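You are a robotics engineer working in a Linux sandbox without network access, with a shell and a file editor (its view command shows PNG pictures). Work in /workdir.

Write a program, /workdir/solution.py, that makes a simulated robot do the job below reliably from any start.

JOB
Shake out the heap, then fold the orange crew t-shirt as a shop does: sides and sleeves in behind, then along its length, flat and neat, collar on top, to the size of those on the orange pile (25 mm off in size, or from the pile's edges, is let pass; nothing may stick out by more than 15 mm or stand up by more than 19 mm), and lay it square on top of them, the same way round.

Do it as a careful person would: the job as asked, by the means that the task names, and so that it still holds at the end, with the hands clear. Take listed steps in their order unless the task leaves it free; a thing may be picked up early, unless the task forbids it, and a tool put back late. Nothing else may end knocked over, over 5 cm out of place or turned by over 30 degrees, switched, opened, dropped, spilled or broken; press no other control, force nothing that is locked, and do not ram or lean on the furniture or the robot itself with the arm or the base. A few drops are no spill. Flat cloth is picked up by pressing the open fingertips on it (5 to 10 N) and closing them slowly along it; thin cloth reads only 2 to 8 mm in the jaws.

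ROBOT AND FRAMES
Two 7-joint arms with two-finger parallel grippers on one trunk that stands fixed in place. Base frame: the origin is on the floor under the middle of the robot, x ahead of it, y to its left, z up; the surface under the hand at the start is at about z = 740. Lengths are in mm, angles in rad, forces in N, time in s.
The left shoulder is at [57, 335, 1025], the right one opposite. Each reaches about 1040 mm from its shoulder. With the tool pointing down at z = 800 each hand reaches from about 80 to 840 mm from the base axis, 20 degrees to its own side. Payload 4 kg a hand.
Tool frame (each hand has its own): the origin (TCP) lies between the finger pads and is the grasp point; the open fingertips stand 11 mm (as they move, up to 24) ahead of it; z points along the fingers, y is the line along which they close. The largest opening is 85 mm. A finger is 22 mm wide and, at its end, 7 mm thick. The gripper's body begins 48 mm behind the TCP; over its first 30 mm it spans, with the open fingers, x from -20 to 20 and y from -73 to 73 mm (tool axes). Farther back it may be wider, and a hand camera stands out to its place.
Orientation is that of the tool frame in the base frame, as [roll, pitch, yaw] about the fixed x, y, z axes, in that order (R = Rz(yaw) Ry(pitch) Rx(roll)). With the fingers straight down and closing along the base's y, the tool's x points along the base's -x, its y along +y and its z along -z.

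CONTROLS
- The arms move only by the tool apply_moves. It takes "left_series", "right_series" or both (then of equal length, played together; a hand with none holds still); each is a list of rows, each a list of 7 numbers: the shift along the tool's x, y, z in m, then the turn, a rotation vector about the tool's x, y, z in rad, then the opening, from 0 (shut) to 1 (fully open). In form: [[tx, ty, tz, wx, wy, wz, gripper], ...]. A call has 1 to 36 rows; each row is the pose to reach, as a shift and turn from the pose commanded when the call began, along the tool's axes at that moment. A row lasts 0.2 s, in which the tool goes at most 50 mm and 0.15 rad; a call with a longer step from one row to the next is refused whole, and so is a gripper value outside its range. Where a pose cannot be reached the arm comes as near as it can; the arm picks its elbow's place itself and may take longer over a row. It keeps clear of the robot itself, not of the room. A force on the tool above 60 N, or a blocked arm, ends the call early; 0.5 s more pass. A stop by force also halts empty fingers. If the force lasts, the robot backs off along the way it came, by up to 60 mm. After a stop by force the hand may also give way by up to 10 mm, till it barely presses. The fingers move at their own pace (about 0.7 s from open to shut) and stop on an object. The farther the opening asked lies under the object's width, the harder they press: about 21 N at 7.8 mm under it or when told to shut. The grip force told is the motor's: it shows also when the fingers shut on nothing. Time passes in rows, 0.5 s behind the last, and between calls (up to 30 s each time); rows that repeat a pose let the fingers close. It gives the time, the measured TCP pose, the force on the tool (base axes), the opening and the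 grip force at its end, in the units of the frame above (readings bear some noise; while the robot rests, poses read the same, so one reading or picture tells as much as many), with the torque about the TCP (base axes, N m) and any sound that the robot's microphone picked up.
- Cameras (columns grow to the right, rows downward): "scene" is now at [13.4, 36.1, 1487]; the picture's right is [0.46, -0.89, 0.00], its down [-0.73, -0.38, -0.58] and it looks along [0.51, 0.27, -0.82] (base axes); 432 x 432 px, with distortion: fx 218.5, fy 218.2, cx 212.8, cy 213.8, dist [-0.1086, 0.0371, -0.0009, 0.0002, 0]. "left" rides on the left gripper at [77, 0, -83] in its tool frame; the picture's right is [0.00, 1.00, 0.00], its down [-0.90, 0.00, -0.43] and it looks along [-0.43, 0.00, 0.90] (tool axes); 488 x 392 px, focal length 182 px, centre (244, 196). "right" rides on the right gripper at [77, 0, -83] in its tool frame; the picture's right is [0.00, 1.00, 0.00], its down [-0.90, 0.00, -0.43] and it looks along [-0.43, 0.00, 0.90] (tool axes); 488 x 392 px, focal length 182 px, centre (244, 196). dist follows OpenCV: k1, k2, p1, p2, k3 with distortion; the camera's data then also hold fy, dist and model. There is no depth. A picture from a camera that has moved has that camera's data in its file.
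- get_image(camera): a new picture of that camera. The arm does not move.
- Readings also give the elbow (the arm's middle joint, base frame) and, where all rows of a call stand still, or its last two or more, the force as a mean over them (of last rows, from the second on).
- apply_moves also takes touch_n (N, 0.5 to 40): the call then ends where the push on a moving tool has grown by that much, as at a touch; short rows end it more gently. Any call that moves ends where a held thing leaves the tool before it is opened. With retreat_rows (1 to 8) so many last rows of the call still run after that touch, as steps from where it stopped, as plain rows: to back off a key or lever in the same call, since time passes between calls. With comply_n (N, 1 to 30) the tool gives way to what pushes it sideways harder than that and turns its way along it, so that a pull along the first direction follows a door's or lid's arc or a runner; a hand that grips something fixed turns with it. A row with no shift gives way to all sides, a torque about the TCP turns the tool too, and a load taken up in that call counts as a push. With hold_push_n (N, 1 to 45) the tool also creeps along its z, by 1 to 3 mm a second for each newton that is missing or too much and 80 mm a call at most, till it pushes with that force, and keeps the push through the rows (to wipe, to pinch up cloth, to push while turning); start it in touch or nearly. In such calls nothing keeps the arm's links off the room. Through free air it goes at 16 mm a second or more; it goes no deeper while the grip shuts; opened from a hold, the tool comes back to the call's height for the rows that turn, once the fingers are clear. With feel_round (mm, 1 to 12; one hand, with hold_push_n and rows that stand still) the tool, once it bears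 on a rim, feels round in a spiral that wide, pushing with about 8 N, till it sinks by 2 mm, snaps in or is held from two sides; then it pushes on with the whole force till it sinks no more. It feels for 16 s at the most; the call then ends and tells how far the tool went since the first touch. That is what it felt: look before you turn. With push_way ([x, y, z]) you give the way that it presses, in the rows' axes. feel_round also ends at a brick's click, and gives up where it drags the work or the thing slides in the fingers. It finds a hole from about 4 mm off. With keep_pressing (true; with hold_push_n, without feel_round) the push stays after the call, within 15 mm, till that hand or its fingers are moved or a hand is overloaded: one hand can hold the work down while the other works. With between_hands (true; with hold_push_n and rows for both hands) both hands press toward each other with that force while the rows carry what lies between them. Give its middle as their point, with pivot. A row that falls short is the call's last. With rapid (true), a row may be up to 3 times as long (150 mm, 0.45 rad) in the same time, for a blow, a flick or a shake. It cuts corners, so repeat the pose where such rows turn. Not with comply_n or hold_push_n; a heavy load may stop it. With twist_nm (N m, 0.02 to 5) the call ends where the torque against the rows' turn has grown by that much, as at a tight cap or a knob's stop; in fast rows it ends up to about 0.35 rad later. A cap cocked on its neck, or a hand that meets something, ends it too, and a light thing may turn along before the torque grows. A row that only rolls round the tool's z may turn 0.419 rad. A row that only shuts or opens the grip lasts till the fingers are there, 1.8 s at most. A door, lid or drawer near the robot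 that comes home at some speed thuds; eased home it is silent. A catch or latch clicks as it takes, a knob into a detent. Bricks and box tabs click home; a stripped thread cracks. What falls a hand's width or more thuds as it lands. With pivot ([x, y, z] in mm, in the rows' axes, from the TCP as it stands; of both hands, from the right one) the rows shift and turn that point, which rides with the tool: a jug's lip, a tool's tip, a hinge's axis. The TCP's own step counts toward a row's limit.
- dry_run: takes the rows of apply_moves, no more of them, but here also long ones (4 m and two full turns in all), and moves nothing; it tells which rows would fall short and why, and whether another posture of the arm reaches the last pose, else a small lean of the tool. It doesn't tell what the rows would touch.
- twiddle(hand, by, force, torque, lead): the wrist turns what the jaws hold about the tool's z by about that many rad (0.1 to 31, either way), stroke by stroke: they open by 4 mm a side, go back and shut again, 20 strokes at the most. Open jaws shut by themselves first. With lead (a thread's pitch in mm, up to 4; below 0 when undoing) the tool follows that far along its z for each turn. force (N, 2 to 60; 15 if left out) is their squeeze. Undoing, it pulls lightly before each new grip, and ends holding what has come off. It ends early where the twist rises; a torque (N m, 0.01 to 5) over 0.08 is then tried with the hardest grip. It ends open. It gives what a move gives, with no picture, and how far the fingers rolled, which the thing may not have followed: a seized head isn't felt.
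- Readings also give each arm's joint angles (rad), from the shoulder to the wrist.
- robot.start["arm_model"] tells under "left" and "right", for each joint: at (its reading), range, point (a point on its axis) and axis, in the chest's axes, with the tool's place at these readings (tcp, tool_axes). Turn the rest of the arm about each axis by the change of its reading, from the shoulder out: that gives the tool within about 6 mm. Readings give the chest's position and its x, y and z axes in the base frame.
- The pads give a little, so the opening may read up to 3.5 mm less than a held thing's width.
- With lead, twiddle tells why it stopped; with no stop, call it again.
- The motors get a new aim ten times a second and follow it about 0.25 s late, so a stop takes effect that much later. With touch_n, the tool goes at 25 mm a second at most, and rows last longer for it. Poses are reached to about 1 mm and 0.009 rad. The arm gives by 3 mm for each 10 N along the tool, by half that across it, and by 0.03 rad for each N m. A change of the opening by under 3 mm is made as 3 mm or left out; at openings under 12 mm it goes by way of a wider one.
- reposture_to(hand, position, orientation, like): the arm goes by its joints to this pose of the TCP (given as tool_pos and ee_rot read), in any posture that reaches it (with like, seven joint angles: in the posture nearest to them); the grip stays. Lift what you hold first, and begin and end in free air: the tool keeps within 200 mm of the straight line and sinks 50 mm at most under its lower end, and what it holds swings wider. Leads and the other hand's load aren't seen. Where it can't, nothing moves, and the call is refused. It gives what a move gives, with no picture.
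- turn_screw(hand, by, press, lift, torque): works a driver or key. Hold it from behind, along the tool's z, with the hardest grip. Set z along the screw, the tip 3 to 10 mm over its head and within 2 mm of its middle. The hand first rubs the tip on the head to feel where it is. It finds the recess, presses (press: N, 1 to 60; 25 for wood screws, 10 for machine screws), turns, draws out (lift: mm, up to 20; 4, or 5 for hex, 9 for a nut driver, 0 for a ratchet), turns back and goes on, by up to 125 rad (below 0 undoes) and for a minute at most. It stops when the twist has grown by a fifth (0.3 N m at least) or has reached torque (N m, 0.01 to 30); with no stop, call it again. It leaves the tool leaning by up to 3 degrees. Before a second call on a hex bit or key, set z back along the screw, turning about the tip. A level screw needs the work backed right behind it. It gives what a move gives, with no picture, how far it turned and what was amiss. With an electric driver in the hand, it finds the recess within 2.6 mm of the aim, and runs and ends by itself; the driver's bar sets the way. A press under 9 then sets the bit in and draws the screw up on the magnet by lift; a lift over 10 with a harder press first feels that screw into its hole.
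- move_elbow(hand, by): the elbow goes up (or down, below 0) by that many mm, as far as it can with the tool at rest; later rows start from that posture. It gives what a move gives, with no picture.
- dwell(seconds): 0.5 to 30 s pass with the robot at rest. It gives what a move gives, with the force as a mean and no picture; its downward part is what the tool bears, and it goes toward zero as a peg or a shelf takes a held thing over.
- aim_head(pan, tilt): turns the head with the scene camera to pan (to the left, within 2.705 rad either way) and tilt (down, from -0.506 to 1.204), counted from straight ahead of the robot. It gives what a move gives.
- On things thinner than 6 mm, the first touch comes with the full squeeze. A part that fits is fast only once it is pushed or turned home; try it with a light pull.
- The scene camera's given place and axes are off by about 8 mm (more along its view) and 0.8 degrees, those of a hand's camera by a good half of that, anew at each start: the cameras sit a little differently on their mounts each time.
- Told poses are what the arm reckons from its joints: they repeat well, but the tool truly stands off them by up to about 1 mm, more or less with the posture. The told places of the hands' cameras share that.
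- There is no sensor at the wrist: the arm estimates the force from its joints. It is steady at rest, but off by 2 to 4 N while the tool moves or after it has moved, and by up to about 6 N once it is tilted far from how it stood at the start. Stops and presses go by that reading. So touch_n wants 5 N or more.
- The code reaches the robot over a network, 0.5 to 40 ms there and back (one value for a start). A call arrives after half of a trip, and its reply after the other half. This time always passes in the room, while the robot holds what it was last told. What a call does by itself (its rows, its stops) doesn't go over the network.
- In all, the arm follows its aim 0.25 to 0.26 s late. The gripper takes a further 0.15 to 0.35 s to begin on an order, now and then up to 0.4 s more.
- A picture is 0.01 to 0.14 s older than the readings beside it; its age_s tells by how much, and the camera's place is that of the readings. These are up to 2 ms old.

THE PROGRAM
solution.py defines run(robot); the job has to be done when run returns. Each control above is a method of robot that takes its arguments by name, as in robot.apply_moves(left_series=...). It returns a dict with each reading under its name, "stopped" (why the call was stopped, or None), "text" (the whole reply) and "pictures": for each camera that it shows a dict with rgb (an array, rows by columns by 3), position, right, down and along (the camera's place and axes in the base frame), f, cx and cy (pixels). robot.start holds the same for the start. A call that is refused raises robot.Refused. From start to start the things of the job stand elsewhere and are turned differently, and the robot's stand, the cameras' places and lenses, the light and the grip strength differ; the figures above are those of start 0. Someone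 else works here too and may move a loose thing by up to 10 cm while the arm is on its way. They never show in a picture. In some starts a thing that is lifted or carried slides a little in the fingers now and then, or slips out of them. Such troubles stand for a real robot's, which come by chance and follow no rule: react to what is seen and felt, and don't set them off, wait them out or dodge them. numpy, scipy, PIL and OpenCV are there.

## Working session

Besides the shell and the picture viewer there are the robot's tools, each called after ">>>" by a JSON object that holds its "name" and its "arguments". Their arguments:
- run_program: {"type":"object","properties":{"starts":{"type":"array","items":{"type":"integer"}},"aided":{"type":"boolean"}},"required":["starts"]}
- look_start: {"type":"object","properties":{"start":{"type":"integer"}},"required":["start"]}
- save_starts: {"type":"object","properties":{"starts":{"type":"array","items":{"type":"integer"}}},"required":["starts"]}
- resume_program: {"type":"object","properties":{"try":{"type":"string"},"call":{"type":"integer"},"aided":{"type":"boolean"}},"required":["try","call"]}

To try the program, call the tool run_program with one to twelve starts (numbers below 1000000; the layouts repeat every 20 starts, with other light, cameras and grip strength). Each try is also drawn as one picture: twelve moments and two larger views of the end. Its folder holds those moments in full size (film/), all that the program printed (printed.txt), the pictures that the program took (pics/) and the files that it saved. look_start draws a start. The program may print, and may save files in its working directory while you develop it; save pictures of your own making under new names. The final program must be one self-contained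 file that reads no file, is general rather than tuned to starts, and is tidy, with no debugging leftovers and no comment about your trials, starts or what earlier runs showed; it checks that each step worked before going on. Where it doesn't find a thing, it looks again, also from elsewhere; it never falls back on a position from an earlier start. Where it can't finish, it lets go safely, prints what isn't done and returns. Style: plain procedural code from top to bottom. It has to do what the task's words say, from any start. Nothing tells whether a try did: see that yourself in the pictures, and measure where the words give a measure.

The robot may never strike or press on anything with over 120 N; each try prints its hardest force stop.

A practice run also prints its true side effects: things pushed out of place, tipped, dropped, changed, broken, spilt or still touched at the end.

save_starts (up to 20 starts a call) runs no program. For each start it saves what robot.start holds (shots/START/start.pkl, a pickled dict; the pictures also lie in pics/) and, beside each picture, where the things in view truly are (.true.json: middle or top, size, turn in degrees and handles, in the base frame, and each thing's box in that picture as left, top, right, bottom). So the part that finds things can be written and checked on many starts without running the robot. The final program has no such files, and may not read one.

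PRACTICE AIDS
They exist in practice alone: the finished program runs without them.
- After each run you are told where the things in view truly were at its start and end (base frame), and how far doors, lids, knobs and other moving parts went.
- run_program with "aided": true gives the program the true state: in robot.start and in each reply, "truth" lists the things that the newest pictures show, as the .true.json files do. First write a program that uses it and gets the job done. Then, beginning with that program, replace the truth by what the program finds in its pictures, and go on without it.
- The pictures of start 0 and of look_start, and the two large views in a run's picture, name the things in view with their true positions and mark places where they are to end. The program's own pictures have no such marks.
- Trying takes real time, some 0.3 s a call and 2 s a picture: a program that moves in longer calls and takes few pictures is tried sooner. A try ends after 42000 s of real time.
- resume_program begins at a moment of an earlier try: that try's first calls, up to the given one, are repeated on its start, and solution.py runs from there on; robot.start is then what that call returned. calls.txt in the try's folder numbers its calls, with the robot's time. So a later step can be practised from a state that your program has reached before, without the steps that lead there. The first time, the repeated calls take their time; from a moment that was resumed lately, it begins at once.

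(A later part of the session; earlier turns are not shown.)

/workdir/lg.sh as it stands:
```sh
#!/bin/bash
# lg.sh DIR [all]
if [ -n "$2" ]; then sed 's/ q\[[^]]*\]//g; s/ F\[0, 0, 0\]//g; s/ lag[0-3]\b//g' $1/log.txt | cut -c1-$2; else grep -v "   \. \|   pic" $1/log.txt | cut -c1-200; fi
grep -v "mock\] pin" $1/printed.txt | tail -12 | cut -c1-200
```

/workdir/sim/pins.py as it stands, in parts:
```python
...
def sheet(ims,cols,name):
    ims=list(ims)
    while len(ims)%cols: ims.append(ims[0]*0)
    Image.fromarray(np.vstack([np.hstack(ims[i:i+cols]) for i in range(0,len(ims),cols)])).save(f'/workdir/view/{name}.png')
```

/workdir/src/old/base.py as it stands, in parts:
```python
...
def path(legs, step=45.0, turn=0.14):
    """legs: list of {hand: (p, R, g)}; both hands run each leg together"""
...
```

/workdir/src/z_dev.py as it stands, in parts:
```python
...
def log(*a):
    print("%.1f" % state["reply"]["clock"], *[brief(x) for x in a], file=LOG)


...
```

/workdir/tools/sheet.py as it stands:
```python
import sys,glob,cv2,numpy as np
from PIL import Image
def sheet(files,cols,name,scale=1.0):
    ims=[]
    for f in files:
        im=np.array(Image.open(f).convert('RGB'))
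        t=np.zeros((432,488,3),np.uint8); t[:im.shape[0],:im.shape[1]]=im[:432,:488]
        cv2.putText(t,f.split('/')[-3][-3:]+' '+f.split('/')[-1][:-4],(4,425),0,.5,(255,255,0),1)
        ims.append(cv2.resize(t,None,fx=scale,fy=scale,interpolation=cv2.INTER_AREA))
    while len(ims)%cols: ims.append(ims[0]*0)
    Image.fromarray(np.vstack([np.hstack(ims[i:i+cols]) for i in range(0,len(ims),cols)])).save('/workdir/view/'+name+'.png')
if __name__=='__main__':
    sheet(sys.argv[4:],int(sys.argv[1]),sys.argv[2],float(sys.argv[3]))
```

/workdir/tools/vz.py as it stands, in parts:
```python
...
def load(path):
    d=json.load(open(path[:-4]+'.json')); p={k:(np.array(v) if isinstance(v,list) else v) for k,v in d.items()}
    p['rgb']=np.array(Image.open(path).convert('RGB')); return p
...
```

View /workdir/view/lk.png

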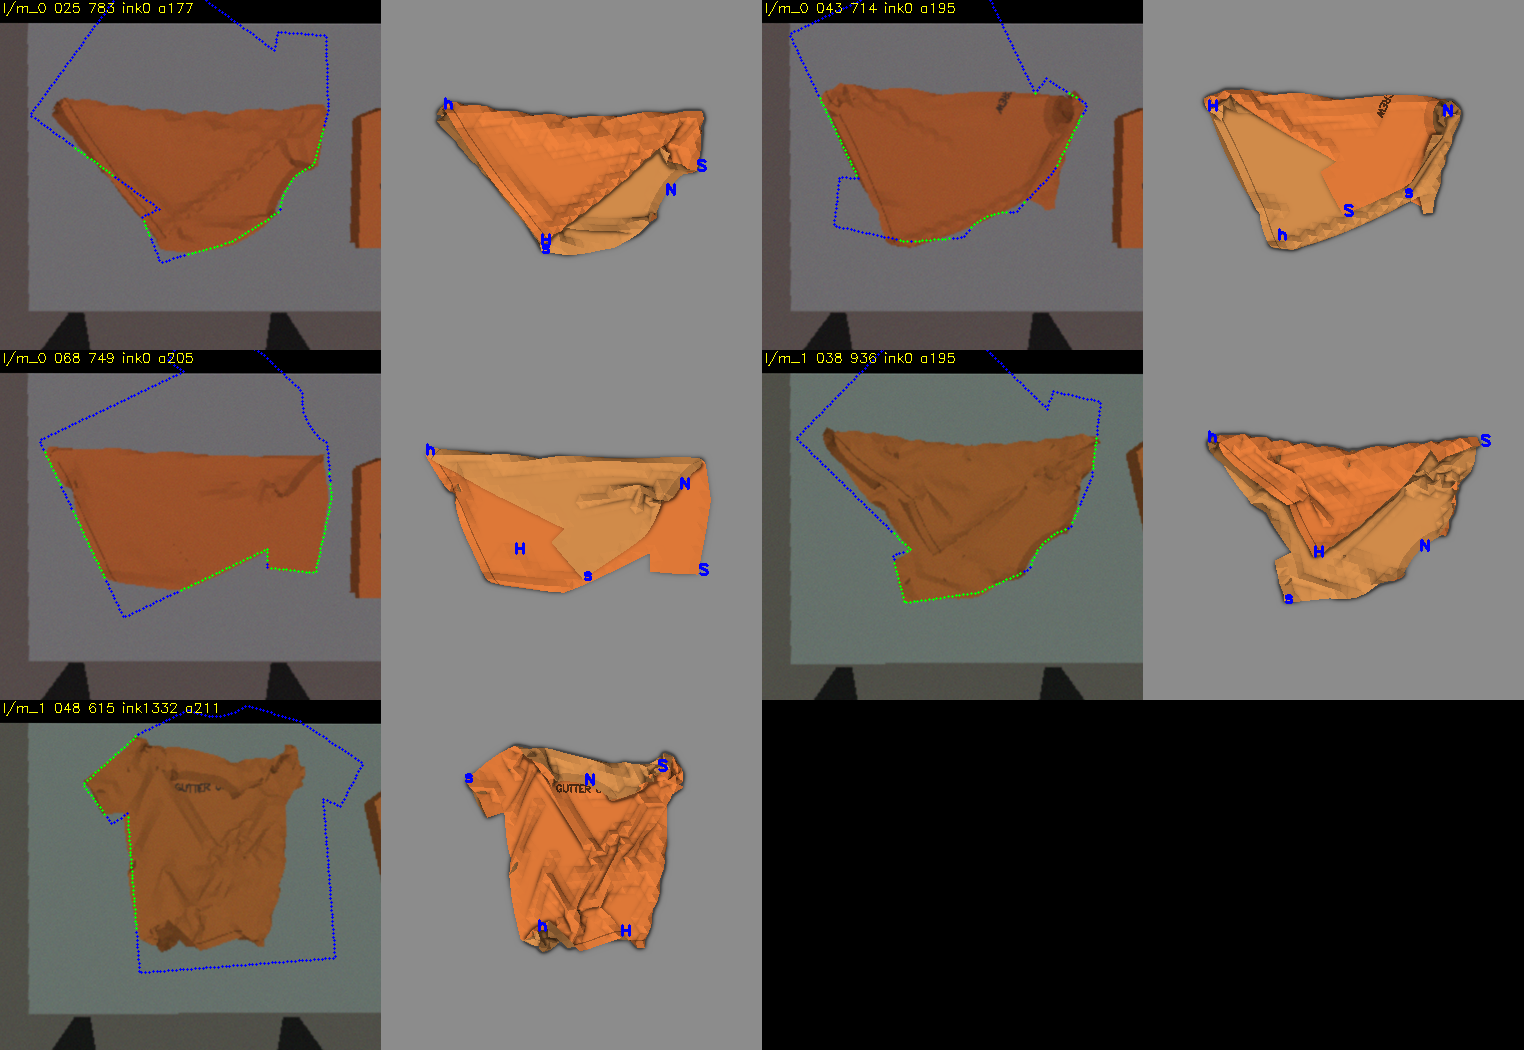

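```bash
cd /workdir; for d in m_0 m_1 f_0 f_1; do grep "mock\] [pl]" local/$d/printed.txt | cut -c1-150; echo; done; ./lg.sh local/f_0 170 | sed -n 8,30p; python3 tools/sheet.py 3 tr 0.9 $(ls local/m_0/pics/*_left.png | sed -n '3p;5p') $(ls local/m_1/pics/*_left.png | sed -n '3p;4p') $(ls local/m_1/pics/*_scene.png | sed -n '2p;3p')
```

```text
  [mock] lenient
  [mock] pin right w 3.0 [[216, 561, 1]]
  [mock] lenient
  [mock] pin left w 3.0 [[-255, 0, 0], [-216, 21, -1]]
  [mock] lenient
  [mock] pin right w 3.0 [[-84, 624, 1], [-60, 624, -1], [-72, 644, -1]]
  [mock] pin left w 3.0 [[255, 0, 0], [182, 0, 1], [206, 0, 1], [231, 0, 1], [192, 21, 1], [216, 21, 1]]
  [mock] lenient
  [mock] pin left w 3.0 [[-168, 21, 1], [-158, 0, -1], [-134, 0, -1], [-144, 21, -1], [-120, 21, -1]]
  [mock] pin right w 3.0 [[98, 663, 0]]
  [mock] lenient
  [mock] pin left w 3.0 [[-255, 0, 0], [-240, 21, 1], [-231, 0, -1], [-240, 21, -1]]
  [mock] lenient
  [mock] pin right w 3.0 [[352, 478, 1], [324, 499, 1], [352, 478, -1], [324, 499, -1]]

  [mock] pin right w 3.0 [[325, 435, 1], [338, 457, 1], [352, 478, 1], [365, 500, 0], [346, 515, 0], [288, 436, 1], [300, 457, 1], [312, 478, 1], [352
  [mock] pin left w 3.0 [[-255, 24, 0], [-255, 0, 0], [-231, 0, 1], [-206, 0, 1], [-240, 21, 1], [-216, 21, 1]]
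  [mock] pin right w 3.0 [[346, 515, 0], [326, 530, 0], [324, 499, 1], [324, 499, -1]]
  [mock] lenient
  [mock] pin left w 2.1 [[-180, 582, 1], [-192, 603, 1], [-180, 582, -1], [-192, 603, -1]]
  [mock] lenient
  [mock] pin right w 2.1 [[276, 540, 1], [264, 520, -1], [252, 540, -1], [276, 540, -1]]
  [mock] lenient
  [mock] pin left w 3.0 []
  [mock] pin left w 2.7 [[-338, 457, 1], [-325, 435, 1], [-312, 478, 1]]

  [mock] lenient
  [mock] pin left w 1.5 [[-346, 515, 0], [-352, 478, 1], [-352, 478, -1]]
  [mock] lenient
  [mock] pin left w 1.5 []
  [mock] lenient
  [mock] pin left w 2.0 []

  [mock] lenient
  [mock] pin left w 1.5 [[-346, 515, 0], [-352, 478, 1], [-352, 478, -1]]
  [mock] pin left w 1.5 [[-346, 515, 0], [-365, 500, 0], [-352, 478, 1], [-352, 478, -1], [-338, 457, -1], [-324, 499, -1]]
  [mock] lenient
  [mock] pin left w 1.5 []
  [mock] lenient
  [mock] pin left w 2.0 []

9.2   pic right
9.2 FIT {score=2040 origin=[906,244] angle=1.40 ink=0.00 face=None area=345 neck=0.79 sh=[0.89,0.81] sl=[0.90,0.82] side=[0.90,0.93] hem=[0.90,0.90]}
9.2 pinch {left=[471,667]} 40
11.3   . press_and_shut<pinch 8 | l [471,667,768] F[0, 0, 6] w40.0 lag4 
12.8   . press_and_shut<pinch 4 | l [471,667,788] w1.5 
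15.1   . swing_over<fold_in 9 | l [406,283,781] w1.5 
16.5   . let_go<fold_in 4 | l [403,268,887] w40.0 
16.5 sleeve
16.5   pic scene {centre=[571,269,745] top_z=767 own_corners=[[909,317,746],[854,-6.00,741],[411,295,746],[343,-31,741]] neck=[257,353,741]}
16.5 pinch {left=[925,488]} 40
18.6   . press_and_shut<pinch 8 | l [907,491,765] w40.0 
20.1   . press_and_shut<pinch 4 | l [906,491,787] w0.0 
20.1 pinch {left=[922,472]} 56
21.4   . press_and_shut<pinch 4 | l [907,475,764] w55.9 
22.9   . press_and_shut<pinch 4 | l [904,475,787] w0.0 
24.4   . let_go<pinch 4 | l [904,475,895] w40.0 
    fold_sides(shirt, fit)
    ~~~~~~~~~~^^^^^^^^^^^^
  File "/workdir/solution.py", line 741, in fold_sides
    fold_in(fit, np.array([side * (np.max(side * hem[:, 0]) - 11), 22]), line)
    ~~~~~~~^^^^^^^^^^^^^^^^^^^^^^^^^^^^^^^^^^^^^^^^^^^^^^^^^^^^^^^^^^^^^^^^^^^
  File "/workdir/solution.py", line 726, in fold_in
    pinch({"left": placed(fit, point)}, {"left": fit["angle"] + np.pi / 2}, placed(fit, [0, point[1]]), width=40.0)
```

```bash
cd /workdir; cat > tools/tops.py <<'EOF'
"""tops.py NAME DIR t1 t2 ... : mock top views at times (or n=K evenly from t0)"""
import sys,pickle,re; sys.path[:0]=['/workdir/sim','/workdir/tools']
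import numpy as np, pins, os
S=pins.Sim(**eval(os.environ.get('PAR','{}'))); d=None
for a in sys.argv[2:]:
    if '/' in a:
        d=a; F=pickle.load(open(d+'/frames.pkl','rb')); v=list(map(float,re.search(r'origin=\[(.*?),(.*?)\] angle=(\S+)',open(d+'/log.txt').read()).groups())); S.pile=v; continue
    for t in (np.linspace(*map(float,a.split(':')[:2]),int(a.split(':')[2])) if ':' in a else [float(a)]):
        f=min(F,key=lambda f:abs(f[0]-t)); S.top(c=(600,170),size=1100,px=380,txt='%s %.1f'%(d[-4:],f[0]),X=f[1].astype(float))
pins.sheet(S.ims,4,sys.argv[1])
EOF
python3 tools/tops.py tp local/f_0 13 14 15 16.5 local/f_1 16.5 20 22 24
```

```text
(no output)
```

```bash
cd /workdir; ls; wc -l src/*.py sim/*.py tools/*.py; cat build.sh loc.sh lg.sh; cat /tmp/ff.py
```

```text
build.sh
data
lg.sh
loc.sh
local
pics
pr.sh
runs
shots
sim
solution.py
src
start0
tools
view
   125 src/a_head.py
   113 src/b_motion.py
   112 src/c_vision.py
   113 src/d_fit.py
   238 src/e_steps.py
   135 src/f_fold.py
    84 src/g_run.py
    61 src/z_dev.py
    84 sim/cloth.py
    44 sim/gen.py
   143 sim/jit.py
   155 sim/kern.py
    41 sim/kin.py
   217 sim/mock.py
    46 sim/pins.py
    41 tools/looks.py
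    13 tools/sheet.py
    10 tools/tops.py
    24 tools/vz.py
  1799 total
#!/bin/bash
cd /workdir; cat src/[a-g]_*.py src/z_dev.py > solution.py
#!/bin/bash
# loc.sh seedsA seedsB args...
export OMP_NUM_THREADS=1 OPENBLAS_NUM_THREADS=1; cd /workdir; cp solution.py /tmp/sol_$$.py
A=$1; B=$2; shift 2
python3 sim/mock.py /tmp/sol_$$.py $A "$@" & python3 sim/mock.py /tmp/sol_$$.py $B "$@"; wait
#!/bin/bash
# lg.sh DIR [all]
if [ -n "$2" ]; then sed 's/ q\[[^]]*\]//g; s/ F\[0, 0, 0\]//g; s/ lag[0-3]\b//g' $1/log.txt | cut -c1-$2; else grep -v "   \. \|   pic" $1/log.txt | cut -c1-200; fi
grep -v "mock\] pin" $1/printed.txt | tail -12 | cut -c1-200
import sys,os; sys.path[:0]=['/workdir/sim','/workdir/tools']
import numpy as np, mock
def st(c,r):
    a=np.pi-0.17; c.flat(np.array([235,357])-336*np.array([np.cos(a),np.sin(a)]),a,up=-1); c.step(200)
for sd in sys.argv[1].split(','): mock.go('/workdir/solution.py',int(sd),True,'f',par={k:float(v) for k,v in (x.split('=') for x in sys.argv[2:])},state=st,entry='from_flat')
```

```bash
cd /workdir; cat src/a_head.py src/b_motion.py src/c_vision.py
```

```text
"""Shake out the heaped t-shirt, fold it as a shop does and lay it on the pile."""

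import cv2
import numpy as np
from scipy.ndimage import gaussian_filter1d
from scipy.spatial import cKDTree
from scipy.spatial.transform import Rotation

HANDS = ("left", "right")
OTHER = {"left": "right", "right": "left"}
SIDE = {"left": 1.0, "right": -1.0}
SHOULDER = {"left": np.array([57.0, 335.0, 1025.0]), "right": np.array([57.0, -335.0, 1025.0])}
HAND_LENGTH = 310.0  # from the wrist to the tool's origin
CAMERA_ON_HAND = np.array([77.0, 0.0, -83.0])
JAWS = 85.0
TABLE = 740.0
TABLE_EDGE = 245.0
UP = np.array([0.0, 0.0, 1.0])

state = {}  # the robot, its last reply, each hand's commanded pose, and the pile


class Setback(Exception):
    """A step did not work, so that the shirt has to be looked at afresh."""


# ---------------------------------------------------------------- geometry

def unit(vector):
    vector = np.asarray(vector, float)
    return vector / max(np.linalg.norm(vector), 1e-9)


def heading(angle):
    return np.array([np.cos(angle), np.sin(angle)])


def angle_of(vector):
    return float(np.arctan2(vector[1], vector[0]))


def wrapped(angle):
    return (angle + np.pi) % (2 * np.pi) - np.pi


def distance(a, b):
    return float(np.linalg.norm(np.subtract(a, b)))


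def at_height(spot, z):
    return np.array([spot[0], spot[1], z], float)


def turned(points, angle):
    c, s = np.cos(angle), np.sin(angle)
    return np.asarray(points, float) @ np.array([[c, s], [-s, c]])


def placed(frame, points):
    """Table places of points given in a flat frame."""
    return turned(points, frame["angle"]) + frame["origin"]


def unplaced(frame, points):
    return turned(np.asarray(points, float) - frame["origin"], -frame["angle"])


def rotation(vector):
    return Rotation.from_rotvec(vector).as_matrix()


def turn_between(first, second):
    return Rotation.from_matrix(first.T @ second).as_rotvec()


def azimuth(hand, point):
    return angle_of(np.asarray(point[:2]) - SHOULDER[hand][:2])


def pointing(yaw, lean=0.0, toward=None):
    """Fingers down with the tool's x at yaw, then leant toward a bearing (by default the yaw)."""
    toward = yaw if toward is None else toward
    upright = rotation(yaw * UP) @ np.diag([1.0, -1.0, -1.0])
    return rotation(lean * np.array([np.sin(toward), -np.cos(toward), 0.0])) @ upright


def wrist_span(hand, point, axes):
    return distance(point - HAND_LENGTH * axes[:, 2], SHOULDER[hand])


def reaching(hand, point, yaw, toward, least=0.0, most=1.55, span=630.0):
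    """The orientation with the least lean that keeps the wrist within an easy span."""
    choices = [pointing(yaw, lean, toward) for lean in np.arange(least, most + 0.01, 0.03)]
    return min(choices, key=lambda axes: max(wrist_span(hand, point, axes), span))


def in_air(hand, point, yaw=None, least=0.0):
    """A pose in free air, leaning away from the shoulder as far as the reach asks."""
    point, away = np.asarray(point, float), azimuth(hand, point)
    return {"at": point, "axes": reaching(hand, point, away if yaw is None else yaw, away, least)}


def tips_ahead(width):
    """How far the fingertips stand ahead of the tool's origin at an opening."""
    return 11 + 55 * (np.sqrt(1 - (0.652 - (JAWS - width) / 114) ** 2) - 0.758)


def table_axes(hand, spot, yaw):
    """An orientation with both fingertips level that reaches the spot, its yaw near the one asked."""
    away, point = azimuth(hand, spot), at_height(spot, TABLE + 20)
    off = wrapped(2 * (yaw - away)) / 2
    for share in np.linspace(1, 0, 11):
        axes = reaching(hand, point, away + share * off, None, most=0.95, span=660.0)
        if wrist_span(hand, point, axes) < 705:
            break
    return axes


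def within_reach(hand, spot):
    return distance(spot, SHOULDER[hand][:2]) < 955 and spot[0] > TABLE_EDGE + 5


def tips_on(spot, z, axes, width=5.0):
    """The pose in which the lowest edge of the fingertips is at height z over the spot."""
    return {"at": at_height(spot, z + 11 * abs(axes[2, 0])) - tips_ahead(width) * axes[:, 2], "axes": axes}


# ---------------------------------------------------------------- motion

def measured(hand):
    reply = state["reply"]
    return {"at": np.array(reply[hand + "_tool_pos"], float),
            "axes": Rotation.from_euler("xyz", reply[hand + "_ee_rot"]).as_matrix()}


def lag(hand, pose):
    """How far the hand is from a pose, in mm; a radian counts as 150 mm."""
    now = measured(hand)
    return max(distance(now["at"], pose["at"]), 150 * np.linalg.norm(turn_between(now["axes"], pose["axes"])))


def note(reply):
    """Keep a reply; a hand that is not where it was sent goes on from where it is."""
    state["reply"] = reply
    for hand in HANDS:
        if lag(hand, state[hand]) > 8:
            state[hand].update(measured(hand))


def waypoints(legs, speed):
    """Cut legs into rows. A leg names, for either hand, a new place, axes or opening."""
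    hands = [hand for hand in HANDS if any(hand in leg for leg in legs)]
    rows = {hand: [dict(state[hand])] for hand in hands}
    for leg in legs:
        starts = {hand: rows[hand][-1] for hand in hands}
        ends = {hand: {**starts[hand], **leg.get(hand, {})} for hand in hands}
        turns = {hand: turn_between(starts[hand]["axes"], ends[hand]["axes"]) for hand in hands}
        way = max(distance(starts[hand]["at"], ends[hand]["at"]) for hand in hands)
        turn = max(np.linalg.norm(turns[hand]) for hand in hands)
        count = int(np.ceil(max(leg.get("rows", 1), way / (0.2 * leg.get("speed", speed)), turn / 0.3)))
        for hand in hands:
            start, end = starts[hand], ends[hand]
            rows[hand] += [{"at": start["at"] + share * (end["at"] - start["at"]),
                            "axes": start["axes"] @ rotation(share * turns[hand]),
                            "open": start["open"] + share * (end["open"] - start["open"])}
                           for share in np.arange(1, count + 1) / count]
    return {hand: rows[hand][1:] for hand in hands}


def play(rows, **options):
    """Send one call's rows."""
    series = {}
    for hand, poses in rows.items():
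        at, axes = state[hand]["at"], state[hand]["axes"]
        series[hand + "_series"] = [[*(axes.T @ (pose["at"] - at) / 1000).tolist(),
                                     *turn_between(axes, pose["axes"]).tolist(),
                                     float(np.clip(pose["open"] / JAWS, 0, 1))] for pose in poses]
    try:
        reply = state["robot"].apply_moves(**series, **options)
    except state["robot"].Refused as refusal:
        raise Setback("a move was refused: %s" % refusal)
    for hand, poses in rows.items():
        state[hand] = dict(poses[-1])
    note(reply)
    trace(rows, reply)  # DEV
    if reply["stopped"] or not options.get("rapid"):
        for hand in rows:
            state[hand].update(measured(hand))
    if reply["stopped"]:
        raise Setback("a move was stopped: %s" % reply["stopped"])


def move(*legs, speed=450.0):
    """Run legs without a halt, and make sure that the hands arrive."""
    rows = waypoints(legs, speed)
    goals = {hand: poses[-1] for hand, poses in rows.items()}
    for first in range(0, len(next(iter(rows.values()))), 36):
        play({hand: poses[first:first + 36] for hand, poses in rows.items()}, rapid=True)
    if max(lag(hand, goals[hand]) for hand in goals) > 10:
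        play({hand: poses[:36] for hand, poses in waypoints([goals, {}], 250.0).items()}, rapid=True)
    if max(lag(hand, goals[hand]) for hand in goals) > 40:
        raise Setback("a hand could not get to its place")


def repose(hand, pose):
    """Take the arm to a pose by its joints, with the elbow up and the wrist untwisted."""
    easy = [-SIDE[hand] * azimuth(hand, pose["at"]), 0.3, 0.0, 1.3, 0.0, 1.1, 0.0]
    try:
        note(state["robot"].reposture_to(hand=hand, position=pose["at"].tolist(), like=easy,
                                         orientation=Rotation.from_matrix(pose["axes"]).as_euler("xyz").tolist()))
    except state["robot"].Refused as refusal:  # DEV
        log("REFUSED", refusal)  # DEV
    except state["robot"].Refused:
        pass
    state[hand].update(measured(hand))
    log("repose", hand, state["reply"][hand + "_joint angles"], state[hand]["at"])  # DEV


def untwist(hand):
    """Bring back an arm that has wound itself toward the end of a joint's range."""
    joints = state["reply"][hand + "_joint angles"]
    if abs(joints[2]) > 1.3 or abs(joints[4]) > 1.7:
        repose(hand, state[hand])


def shifted(hands, shift):
    return {hand: {"at": state[hand]["at"] + shift} for hand in hands}


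def holds(hand):
    return state[hand]["open"] == 0 and state["reply"][hand + "_gripper_width"] > 1.0


def carry(hands, *legs, speed=450.0):
    """Move, and make sure that these hands still hold the cloth."""
    move(*legs, speed=speed)
    if not all(holds(hand) for hand in hands):
        raise Setback("the cloth slipped from the fingers")


# ---------------------------------------------------------------- pictures

CELL = 3.0
GRID = np.stack(np.meshgrid(np.arange(150, 1050, CELL), np.arange(-620, 840, CELL), indexing="ij"), -1)
ORANGE = 0.19


def snap(camera):
    """A picture, with how orange each pixel is and which pixels the hand's open fingers leave free."""
    reply = state["robot"].get_image(camera=camera)
    trace_truth(camera, reply)  # DEV
    return prepared(reply["pictures"][camera], camera)


def prepared(picture, camera):
    colour = cv2.GaussianBlur(picture["rgb"].astype(np.float32), (0, 0), 0.6)
    rows, columns = np.indices(colour.shape[:2])
    below, aside = rows - picture["cy"], np.abs(columns - picture["cx"])
    free = (below < 22 + 0.4 * np.maximum(aside - 115, 0)) | ((aside < 48) & (below < 105)) | (camera == "scene")
    return {**picture, "free": free.astype(np.float32),
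            "orange": (colour[..., 0] - colour[..., 2]) / (colour.sum(-1) + 20)}


def pixels(picture, points):
    """Columns and rows at which points appear; off the picture for those that do not."""
    ray = np.asarray(points, float) - picture["position"]
    depth = np.maximum(ray @ picture["along"], 1.0)
    x, y = ray @ picture["right"] / depth, ray @ picture["down"] / depth
    r2 = x * x + y * y
    k1, k2, p1, p2, k3 = picture["dist"] if picture.get("dist") is not None else np.zeros(5)
    gain = 1 + k1 * r2 + k2 * r2 ** 2 + k3 * r2 ** 3
    column = picture["cx"] + picture["f"] * (x * gain + 2 * p1 * x * y + p2 * (r2 + 2 * x * x))
    row = picture["cy"] + picture.get("fy", picture["f"]) * (y * gain + p1 * (r2 + 2 * y * y) + 2 * p2 * x * y)
    return [np.where((depth < 20) | (r2 > 3.5), -9, value).astype(np.float32) for value in (column, row)]


def orange_at(pictures, points):
    """How orange a grid of points looks in the picture where it looks least so; zero where none shows it."""
    least = np.full(points.shape[:2], np.inf, np.float32)
    for picture in pictures:
        place = pixels(picture, points)
        shown = cv2.remap(picture["free"], *place, cv2.INTER_LINEAR) > 0.99
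        least = np.where(shown, np.minimum(least, cv2.remap(picture["orange"], *place, cv2.INTER_LINEAR)), least)
    return np.where(np.isfinite(least), least, 0)


def patches(orange, places, smallest):
    """The orange patches of a grid: outline, area, middle and the places of the lettering on each."""
    cell = distance(places[0, 0], places[0, 1])
    level = max(ORANGE, 0.5 * np.median(orange[orange > ORANGE])) if np.any(orange > ORANGE) else ORANGE
    mask = cv2.morphologyEx((orange > level).astype(np.uint8), cv2.MORPH_OPEN, np.ones((3, 3), np.uint8))
    found = []
    for contour in cv2.findContours(mask, cv2.RETR_EXTERNAL, cv2.CHAIN_APPROX_NONE)[0]:
        filled = cv2.fillPoly(np.zeros_like(mask), [contour], 1)
        if filled.sum() * cell ** 2 > smallest:
            inner = cv2.erode(filled, np.ones((9, 9), np.uint8)) > 0
            pale = inner & (orange < 0.8 * np.median(orange[filled > 0]))
            found.append({"outline": places[contour[:, 0, 1], contour[:, 0, 0]], "area": filled.sum() * cell ** 2,
                          "middle": places[filled > 0].mean(0), "lettering": places[pale]})
    return found


def level_grid(z):
    return np.concatenate([GRID, np.full(GRID.shape[:2] + (1,), z)], -1)


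def shirt_in(pictures, z=TABLE + 4):
    """The shirt as it lies on the table, told apart from the pile."""
    orange = orange_at(pictures, level_grid(z))
    orange[np.all(np.abs(unplaced(state["pile"], GRID)) < state["pile"]["size"] / 2 + [25, 20], -1)] = 0
    found = [patch for patch in patches(orange, GRID, 9000) if patch["middle"][1] > state["pile"]["origin"][1] - 100]
    if not found:
        raise Setback("the shirt is not to be seen on the table")
    return max(found, key=lambda patch: patch["area"])


def hanging_in(picture, below, across):
    """The cloth that hangs in the upright plane through a point, as (offset along across, height)."""
    places = np.stack(np.meshgrid(np.arange(-520, 520, 4.0), np.arange(TABLE - 120, below[2] + 40, 4.0), indexing="ij"), -1)
    points = at_height(below, 0) + places[..., :1] * at_height(across, 0) + places[..., 1:] * UP
    orange = orange_at([picture], points)
    ray = points - picture["position"]
    for z in (TABLE, state["pile"]["top"]):
        behind = picture["position"][:2] + ray[..., :2] * (z - picture["position"][2]) / np.minimum(ray[..., 2:], -1)
        orange[np.all(np.abs(unplaced(state["pile"], behind)) < state["pile"]["size"] / 2 + 25, -1)] = 0
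    found = [patch for patch in patches(orange, places, 9000) if patch["outline"][:, 1].max() > below[2] - 300]
    if not found:
        raise Setback("no cloth hangs from the hands")
    return max(found, key=lambda patch: patch["area"])


def rectangle_of(outline):
    """The frame of an oblong patch: its middle, the bearing of its long side and its size."""
    corners = cv2.boxPoints(cv2.minAreaRect(outline.astype(np.float32))).astype(float)
    long_side = max(corners[1] - corners[0], corners[2] - corners[1], key=np.linalg.norm)
    frame = {"origin": corners.mean(0), "angle": wrapped(2 * angle_of(long_side)) / 2}
    for _ in range(3):
        local = unplaced(frame, outline)
        half = np.ptp(local, axis=0) / 2
        sides = [np.polyfit(*local[(np.abs(local[:, 0]) < 0.7 * half[0]) & (s * local[:, 1] > 0)].T, 1) for s in (-1, 1)]
        frame = {"origin": placed(frame, [(local[:, 0].min() + local[:, 0].max()) / 2, (sides[0][1] + sides[1][1]) / 2]),
                 "angle": frame["angle"] + (sides[0][0] + sides[1][0]) / 2}
    return {**frame, "size": np.array([2 * half[0], sides[1][1] - sides[0][1]])}


def tip_of(outline, direction, inset):
    """A place to pinch, just inside the outline's farthest point in a direction."""
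    tip = outline[np.argmax(outline @ direction)]
    near = outline[np.linalg.norm(outline - tip, axis=1) < 50]
    return tip - inset * unit(unit(tip - near.mean(0)) + 0.5 * np.asarray(direction))
```

```bash
cd /workdir; cat src/d_fit.py src/e_steps.py
```

```text
# ---------------------------------------------------------------- the shirt's pattern

# Half the outline of the shirt lying flat, as (across from the middle, up from the hem).
HALF_PATTERN = np.array([(0, 650), (25, 652), (50, 659), (75, 672), (210, 620), (365, 500),
                         (298, 392), (255, 415), (255, 0), (0, 0)], float)
PATTERN = np.vstack([HALF_PATTERN[::-1], HALF_PATTERN[1:-1] * [-1, 1]])
HALF_WIDTH, LENGTH, LETTERING = 255.0, 672.0, 457.0


def resample(polygon, step, smooth=7.0):
    """Evenly spaced points round a closed polygon, and their outward normals."""
    closed = np.vstack([polygon, polygon[:1]]).astype(float)
    along = np.r_[0, np.cumsum(np.linalg.norm(np.diff(closed, axis=0), axis=1))]
    marks = np.linspace(0, along[-1], max(int(along[-1] / step), 8), endpoint=False)
    points = np.stack([np.interp(marks, along, closed[:, k]) for k in (0, 1)], 1)
    tangent = gaussian_filter1d(points, smooth / step, axis=0, order=1, mode="wrap")
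    normals = np.sign(cv2.contourArea(points.astype(np.float32), True)) * tangent[:, ::-1] * [1, -1]
    return points, normals / (np.linalg.norm(normals, axis=1, keepdims=True) + 1e-9)


EDGE, EDGE_NORMALS = resample(PATTERN, 10)
EDGE_WEIGHT = np.where(EDGE[:, 1] < 380, 0.55, np.where(np.abs(EDGE[:, 0]) < 90, 2.0, 1.2))


def settle(fit, rim, normals, tree):
    """Slide and turn the pattern onto a rim, noting how well each point of its edge is met."""
    for width in (24, 18, 14, 12, 10, 10, 10):
        points = placed(fit, EDGE)
        far, i = tree.query(np.hstack([points, 22 * turned(EDGE_NORMALS, fit["angle"])]))
        fit["met"] = np.exp(-0.5 * (far / width) ** 2)
        weight = fit["met"] + 1e-6
        middle = weight @ points / weight.sum()
        arm = points - middle
        rows = np.c_[normals[i], (arm[:, 0] * normals[i, 1] - arm[:, 1] * normals[i, 0]) / 200]
        gap = ((rim[i] - points) * normals[i]).sum(1)
        step = np.linalg.solve(rows.T @ (rows * weight[:, None]) + 0.3 * np.eye(3), rows.T @ (gap * weight))
        fit["origin"] = turned(fit["origin"] - middle, step[2] / 200) + middle + step[:2]
        fit["angle"] += step[2] / 200
    return fit


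def depth_in(polygon, points):
    """How far each point lies inside the polygon; below zero outside."""
    polygon = np.asarray(polygon, np.float32)
    return np.array([cv2.pointPolygonTest(polygon, (float(x), float(y)), True) for x, y in points])


def filling(outline, step):
    low = outline.min(0)
    mask = np.zeros(((outline.max(0) - low) / step).astype(int) + 2, np.uint8)
    cv2.fillPoly(mask, [np.round((outline - low) / step).astype(np.int32)[:, ::-1]], 1)
    return np.argwhere(mask) * step + low


def fit_pattern(shirt):
    """The pose of the pattern that explains most of the outline of a partly open shirt."""
    rim, normals = resample(shirt["outline"], 4)
    tree = cKDTree(np.hstack([rim, 22 * normals]))
    guesses = []
    for angle in np.arange(0, 2 * np.pi, 0.07):
        i, j = np.nonzero(turned(EDGE_NORMALS, angle) @ normals[::2].T > 0.94)
        cells = np.round((rim[::2][j] - turned(EDGE - [0, LETTERING], angle)[i]) / 12).astype(int)
        low = cells.min(0)
        votes = np.zeros(cells.max(0) - low + 1, np.float32)
        np.add.at(votes, tuple((cells - low).T), EDGE_WEIGHT[i])
        votes = cv2.GaussianBlur(votes, (0, 0), 0.9)
        best = np.unravel_index(votes.argmax(), votes.shape)
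        guesses.append((votes.max(), angle, (best + low) * 12.0 - turned([0, LETTERING], angle)))
    inner = filling(shirt["outline"], 15)
    fits = []
    for _, angle, origin in sorted(guesses, key=lambda guess: -guess[0])[:36]:
        fit = settle({"angle": angle, "origin": origin}, rim, normals, tree)
        spill = np.mean(depth_in(PATTERN, unplaced(fit, inner)) < -15)
        in_band = np.all(np.abs(unplaced(fit, shirt["lettering"]) - [0, LETTERING]) < [110, 40], axis=1)
        fit["ink"] = in_band.sum() * CELL ** 2
        fit["score"] = 10 * fit["met"] @ EDGE_WEIGHT - 2500 * spill + min(fit["ink"] / 8, 150)
        fits.append(fit)
    return max(fits, key=lambda fit: fit["score"])


def share_met(fit, across, up):
    """How well the shirt follows the pattern's edge within a range across and a range up."""
    part = (EDGE[:, 0] >= min(across)) & (EDGE[:, 0] <= max(across)) & (EDGE[:, 1] >= up[0]) & (EDGE[:, 1] <= up[1])
    return float(fit["met"][part].mean())


def top_edge(across):
    return float(np.interp(abs(across), HALF_PATTERN[:6, 0], HALF_PATTERN[:6, 1]))


def shoulder_spot(shirt, fit, side):
    """A place to pinch near one shoulder: where the top edge lies free, or else at the outline nearby."""
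    for across in (215, 240, 190, 265, 290, 170, 315, 335, 150):
        if share_met(fit, (side * (across - 25), side * (across + 25)), (500, LENGTH)) > 0.55:
            return placed(fit, [side * (across - 8), top_edge(across) - 16])
    local = unplaced(fit, shirt["outline"])
    nearest = local[np.argmin(np.linalg.norm(local - [side * 225, top_edge(225)], axis=1))]
    return placed(fit, nearest - [side * 9, 17]) if distance(nearest, [side * 225, top_edge(225)]) < 80 else None


def hem_spot(fit, side):
    """A place to pinch as near to one corner of the hem as the hem lies free, or None."""
    if share_met(fit, (-HALF_WIDTH, HALF_WIDTH), (0, 1)) > 0.55:
        for across in (241, 220, 200, 180):
            if share_met(fit, (side * (across - 25), side * (across + 14)), (0, 1)) > 0.45:
                return placed(fit, [side * across, 24])
    return None


def sleeve_is_out(fit, side):
    return share_met(fit, (side * 280, side * 365), (400, 570)) > 0.5


# ---------------------------------------------------------------- handling cloth

LAYER = 2.0


def camera_over(hand, spot, z, yaw=None, lean=0.42):
    """The pose, with open jaws, that puts the hand's camera at a height over a spot."""
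    axes = pointing(azimuth(hand, spot) if yaw is None else yaw, lean)
    return {"at": at_height(spot, z) - axes @ CAMERA_ON_HAND, "axes": axes, "open": JAWS}


def watching():
    return {"left": camera_over("left", (400, 380), 1400, 0.0, 0.36), "right": camera_over("right", (380, -20), 1330, 1.0)}


def look():
    """Take the empty hands up, and find the shirt with both their cameras."""
    move(watching(), {}, speed=650.0)
    shirt = shirt_in([snap(hand) for hand in HANDS])
    for hand in HANDS:
        untwist(hand)
    return shirt


def press_and_shut(spots, axes, width, layers):
    """Set the open fingertips on the cloth, close them along it and lift a little."""
    level = TABLE + LAYER * layers - 2.5
    above = {hand: {**tips_on(spots[hand], level + 70, axes[hand], width), "open": width} for hand in spots}
    move(above, {}, {**{hand: tips_on(spots[hand], level, axes[hand], width) for hand in spots}, "speed": 200.0}, speed=650.0)
    pressing = {}
    for hand in spots:
        excess = state["reply"][hand + "_wrist_force"][2] - 8.0
        z = max(level + np.clip(excess / 3.3, -3.0, 10.0), TABLE + 1.0)
        pressing[hand] = {**tips_on(spots[hand], z - 1.0, axes[hand], width / 2), "open": 0.6 * width}
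    lifted = {hand: {"at": pressing[hand]["at"] + 25 * UP} for hand in spots}
    move(pressing, {hand: {"open": 0.0} for hand in spots}, {}, lifted)


def pinch(spots, yaws, inward, width=46.0, layers=2):
    """Pinch the cloth at a spot for each hand; a hand that misses tries again farther in."""
    axes = {hand: table_axes(hand, spots[hand], yaws[hand]) for hand in spots}
    for deeper in (0, 16):
        empty = {hand: spots[hand] + deeper * unit(inward - spots[hand]) for hand in spots if not holds(hand)}
        if empty:
            log("pinch", empty, width + deeper)  # DEV
            press_and_shut(empty, axes, width + deeper, layers)
    if not all(holds(hand) for hand in spots):
        let_go(list(spots))
        raise Setback("the fingers closed on nothing")


def let_go(hands, away=(0.0, 0.0)):
    """Open the jaws where they are, and take them up clear of the cloth."""
    move({hand: {"open": 40.0} for hand in hands}, {}, shifted(hands, at_height(away, 25)), shifted(hands, at_height(away, 110)))


def shake(hands, times):
    carry(hands, *[shifted(hands, -110 * UP), shifted(hands, 0 * UP)] * times, {"rows": 2}, speed=600.0)


def abreast(middle, z, span, bearing, yaw=0.0):
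    """Both hands in the air, span apart, across a bearing; yaw is counted from the bearing."""
    return {hand: in_air(hand, at_height(middle + SIDE[hand] * span / 2 * heading(bearing + np.pi / 2), z), bearing + yaw)
            for hand in HANDS}


def fingertips(hand):
    return state[hand]["at"] + tips_ahead(5) * state[hand]["axes"][:, 2]


def hands_apart():
    return distance(fingertips("left"), fingertips("right"))


# ---------------------------------------------------------------- shaking out

HANGING_HEIGHT = 1545.0
# For each hand: where it lets the shirt hang, the way it then draws it, and where the other hand waits.
DRAWING = {"left": ((590, 100), 1.6, (480, -260)), "right": ((440, 270), -0.6, (520, 640))}


def take_lowest_point(hand):
    """Hang and shake the shirt from one hand, trail it onto the table, and pinch its end with the other.

    Gives the length of cloth between the hands.
    """
    other = OTHER[hand]
    spot, bearing, aside = DRAWING[hand]
    spot, way = np.array(spot, float), heading(bearing)
    legs = [shifted([hand], 80 * UP), {hand: in_air(hand, at_height(spot, 1150)), other: in_air(other, at_height(aside, 1080))}]
    if holds(other):
        legs += [{other: {"open": JAWS}}]
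    carry([hand], *legs, {hand: in_air(hand, at_height(spot, HANGING_HEIGHT))}, speed=600.0)
    for arm in HANDS:
        untwist(arm)
    shake([hand], 2)
    picture = snap("scene")
    across = heading(angle_of(spot - picture["position"][:2]) + np.pi / 2)
    length = np.clip(HANGING_HEIGHT - hanging_in(picture, state[hand]["at"], across)["outline"][:, 1].min(), 380, 800)
    log("hang", hand, length)  # DEV
    trail = [{hand: in_air(hand, at_height(spot + gone * way, TABLE + length - sunk))} for gone, sunk in ((50, 5), (220, 60), (490, 140))]
    trail[-1][other] = camera_over(other, spot + 170 * way - 110 * heading(azimuth(other, spot)), 1100)
    carry([hand], *trail, {}, speed=400.0)
    tip = tip_of(shirt_in([snap(other)])["outline"], -way, 18)
    if not within_reach(other, tip) or distance(tip, state[hand]["at"][:2]) < 100:
        raise Setback("the end of the shirt is out of reach")
    pinch({other: tip}, {other: bearing}, tip + 100 * way, width=50.0)
    return length


def lay_down(start, bearing, travel, depth, span, yaw=0.0):
    """Lower the hanging shirt till it touches, draw it out flat along a bearing, and let go; gives the places."""
    start, way = np.array(start, float), heading(bearing)
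    slide = max(travel - depth, 0)
    course = [(0, depth + 25), (0, depth + 25), (15, depth - 5), (110, depth - 35),
              (slide + 0.5 * depth, 0.56 * depth), (travel - 110, 125), (travel, 40)]
    carry(HANDS, *[abreast(start + gone * way, TABLE + height, span, bearing, yaw) for gone, height in course], {})
    ends = np.array([fingertips(hand)[:2] for hand in HANDS])
    let_go(HANDS, 20 * way)
    return ends


def raise_between(span, yaw=0.0, z=1440.0):
    """Lift the shirt between both hands, shake it, and give how far it hangs down."""
    middle = np.array([560.0, 300.0])
    carry(HANDS, shifted(HANDS, 70 * UP), abreast(middle, 1130, min(span, hands_apart() + 100), 0.0, yaw), abreast(middle, z, span, 0.0, yaw), speed=550.0)
    shake(HANDS, 2)
    return z - hanging_in(snap("scene"), at_height(middle, z), np.array([0.0, 1.0]))["outline"][:, 1].min()


def lay_from_far_ends(hand):
    """From a hold at any point, find far ends of the shirt by hanging it, and lay it out between two of them."""
    for _ in range(3):
        length = take_lowest_point(hand)
        hand = OTHER[hand]
        if length > 690:
            break
    span = min(length - 70, 680)
    depth = raise_between(span)
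    log("depth", depth)  # DEV
    pile = state["pile"]
    beside = max(placed(pile, pile["size"] / 2 * [side, 1])[1] for side in (-1, 1))
    return lay_down((290, np.clip(beside + 410, 330, 400)), 0.0, min(depth + 110, 560), np.clip(depth, 300, 680), span)


def take_with(hand, spot, inward):
    other = OTHER[hand]
    move({other: in_air(other, at_height(DRAWING[hand][2], 1150)), hand: in_air(hand, at_height(spot, 1000))}, speed=650.0)
    pinch({hand: spot}, {hand: angle_of(spot - inward)}, inward, width=50.0, layers=3)


def take_anywhere(shirt, bearing=None):
    """Pinch the outline where it lies toward a bearing, or else where it sticks out farthest."""
    rim = np.array([point for point in shirt["outline"] if any(within_reach(hand, point) for hand in HANDS)])
    if not len(rim):
        raise Setback("the shirt is out of reach")
    rays = rim - shirt["middle"]
    lengths = np.linalg.norm(rays, axis=1)
    best = np.argmax(lengths if bearing is None else rays @ heading(bearing) / lengths)
    spot = tip_of(rim[np.linalg.norm(rim - rim[best], axis=1) < 60], unit(rays[best]), 20)
    take_with("right" if distance(spot, SHOULDER["right"][:2]) < 880 else "left", spot, shirt["middle"])


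def take_sleeve(shirt, fit):
    """Pinch a sleeve that lies out, by the hand that then gets the shirt the right way round; tells whether it did."""
    for side in (1, -1):
        spot = placed(fit, [side * 342, 494])
        hands = HANDS[::-1] if fit["face"] == 0 else ["right" if side == fit["face"] else "left"]
        for hand in hands:
            if sleeve_is_out(fit, side) and within_reach(hand, spot) and spot[1] < 420 + 400 * (hand == "left"):
                take_with(hand, spot, placed(fit, [0, 500]))
                return True
    return False


def shared_out(fit, spots):
    """Two places to pinch, by the hand that takes each.

    None unless both hands reach theirs and the left hand may get the shirt's own right side.
    """
    if any(spot is None for spot in spots):
        return None
    shares = dict(zip(HANDS, sorted(spots, key=lambda spot: -(spot @ heading(1.5)))))
    right_way_round = fit["face"] * unplaced(fit, shares["left"])[0] <= 0
    return shares if right_way_round and all(within_reach(hand, shares[hand]) for hand in HANDS) else None


def lay_from_shoulders(fit, spots):
    """Hold the shirt by its shoulders, and lay it with the hem near."""
    span = distance(*spots.values()) - 35
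    pinch(spots, {hand: fit["angle"] + np.pi / 2 for hand in HANDS}, placed(fit, [0, 300]))
    raise_between(span)
    lay_down((262, 290), 0.0, 640, np.mean([unplaced(fit, spot)[1] for spot in spots.values()]) + 15, span)


def lay_from_hem(fit, corners):
    """Hold the shirt by the corners of its hem, and lay it with the collar near."""
    pinch(corners, {hand: fit["angle"] for hand in HANDS}, placed(fit, [0, 250]), width=40.0)
    span = distance(*corners.values()) - 2
    raise_between(span, np.pi / 2, 1480.0)
    lay_down((240, 357), -0.17, LENGTH - 30, LENGTH - 5, span, np.pi / 2)


def lies_ready(fit):
    """Whether the shirt lies flat and face down, with its collar to the robot."""
    return (fit["face"] < 0 and abs(wrapped(fit["angle"] - np.pi / 2)) < 0.45 and share_met(fit, (-150, 150), (600, LENGTH)) > 0.4
            and all(share_met(fit, (side * 240, side * 260), (30, 370)) > 0.4 for side in (-1, 1)))


def shake_out():
    """Open the shirt out until it lies ready for folding; gives its outline and the pattern's place."""
    last = None
    while True:
        check_time()
        held = [hand for hand in HANDS if holds(hand)]
        ends = lay_from_far_ends(held[0]) if held else None
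        shirt = look()
        fit = fit_pattern(shirt)
        fit["face"] = 1 if fit["ink"] > 400 else -1 if shirt["area"] > 270000 else 0
        log_fit(fit, shirt)  # DEV
        sure = fit["score"] > 800
        if sure and lies_ready(fit):
            return shirt, fit
        corners = shared_out(fit, [hem_spot(fit, side) for side in (-1, 1)]) if shirt["area"] > 140000 else None
        shoulders = shared_out(fit, [shoulder_spot(shirt, fit, side) for side in (-1, 1)]) if sure else None
        if corners and not (shoulders and last == "hem"):
            lay_from_hem(fit, corners)
            last = "hem"
        elif shoulders and last != "shoulders":
            lay_from_shoulders(fit, shoulders)
            last = "shoulders"
        else:
            last = None
            state["tries"] += 1
            if not (fit["score"] > 600 and take_sleeve(shirt, fit)):
                take_anywhere(shirt, None if shirt["area"] < 100000 else np.pi + 0.9 * (-1) ** state["tries"])
```

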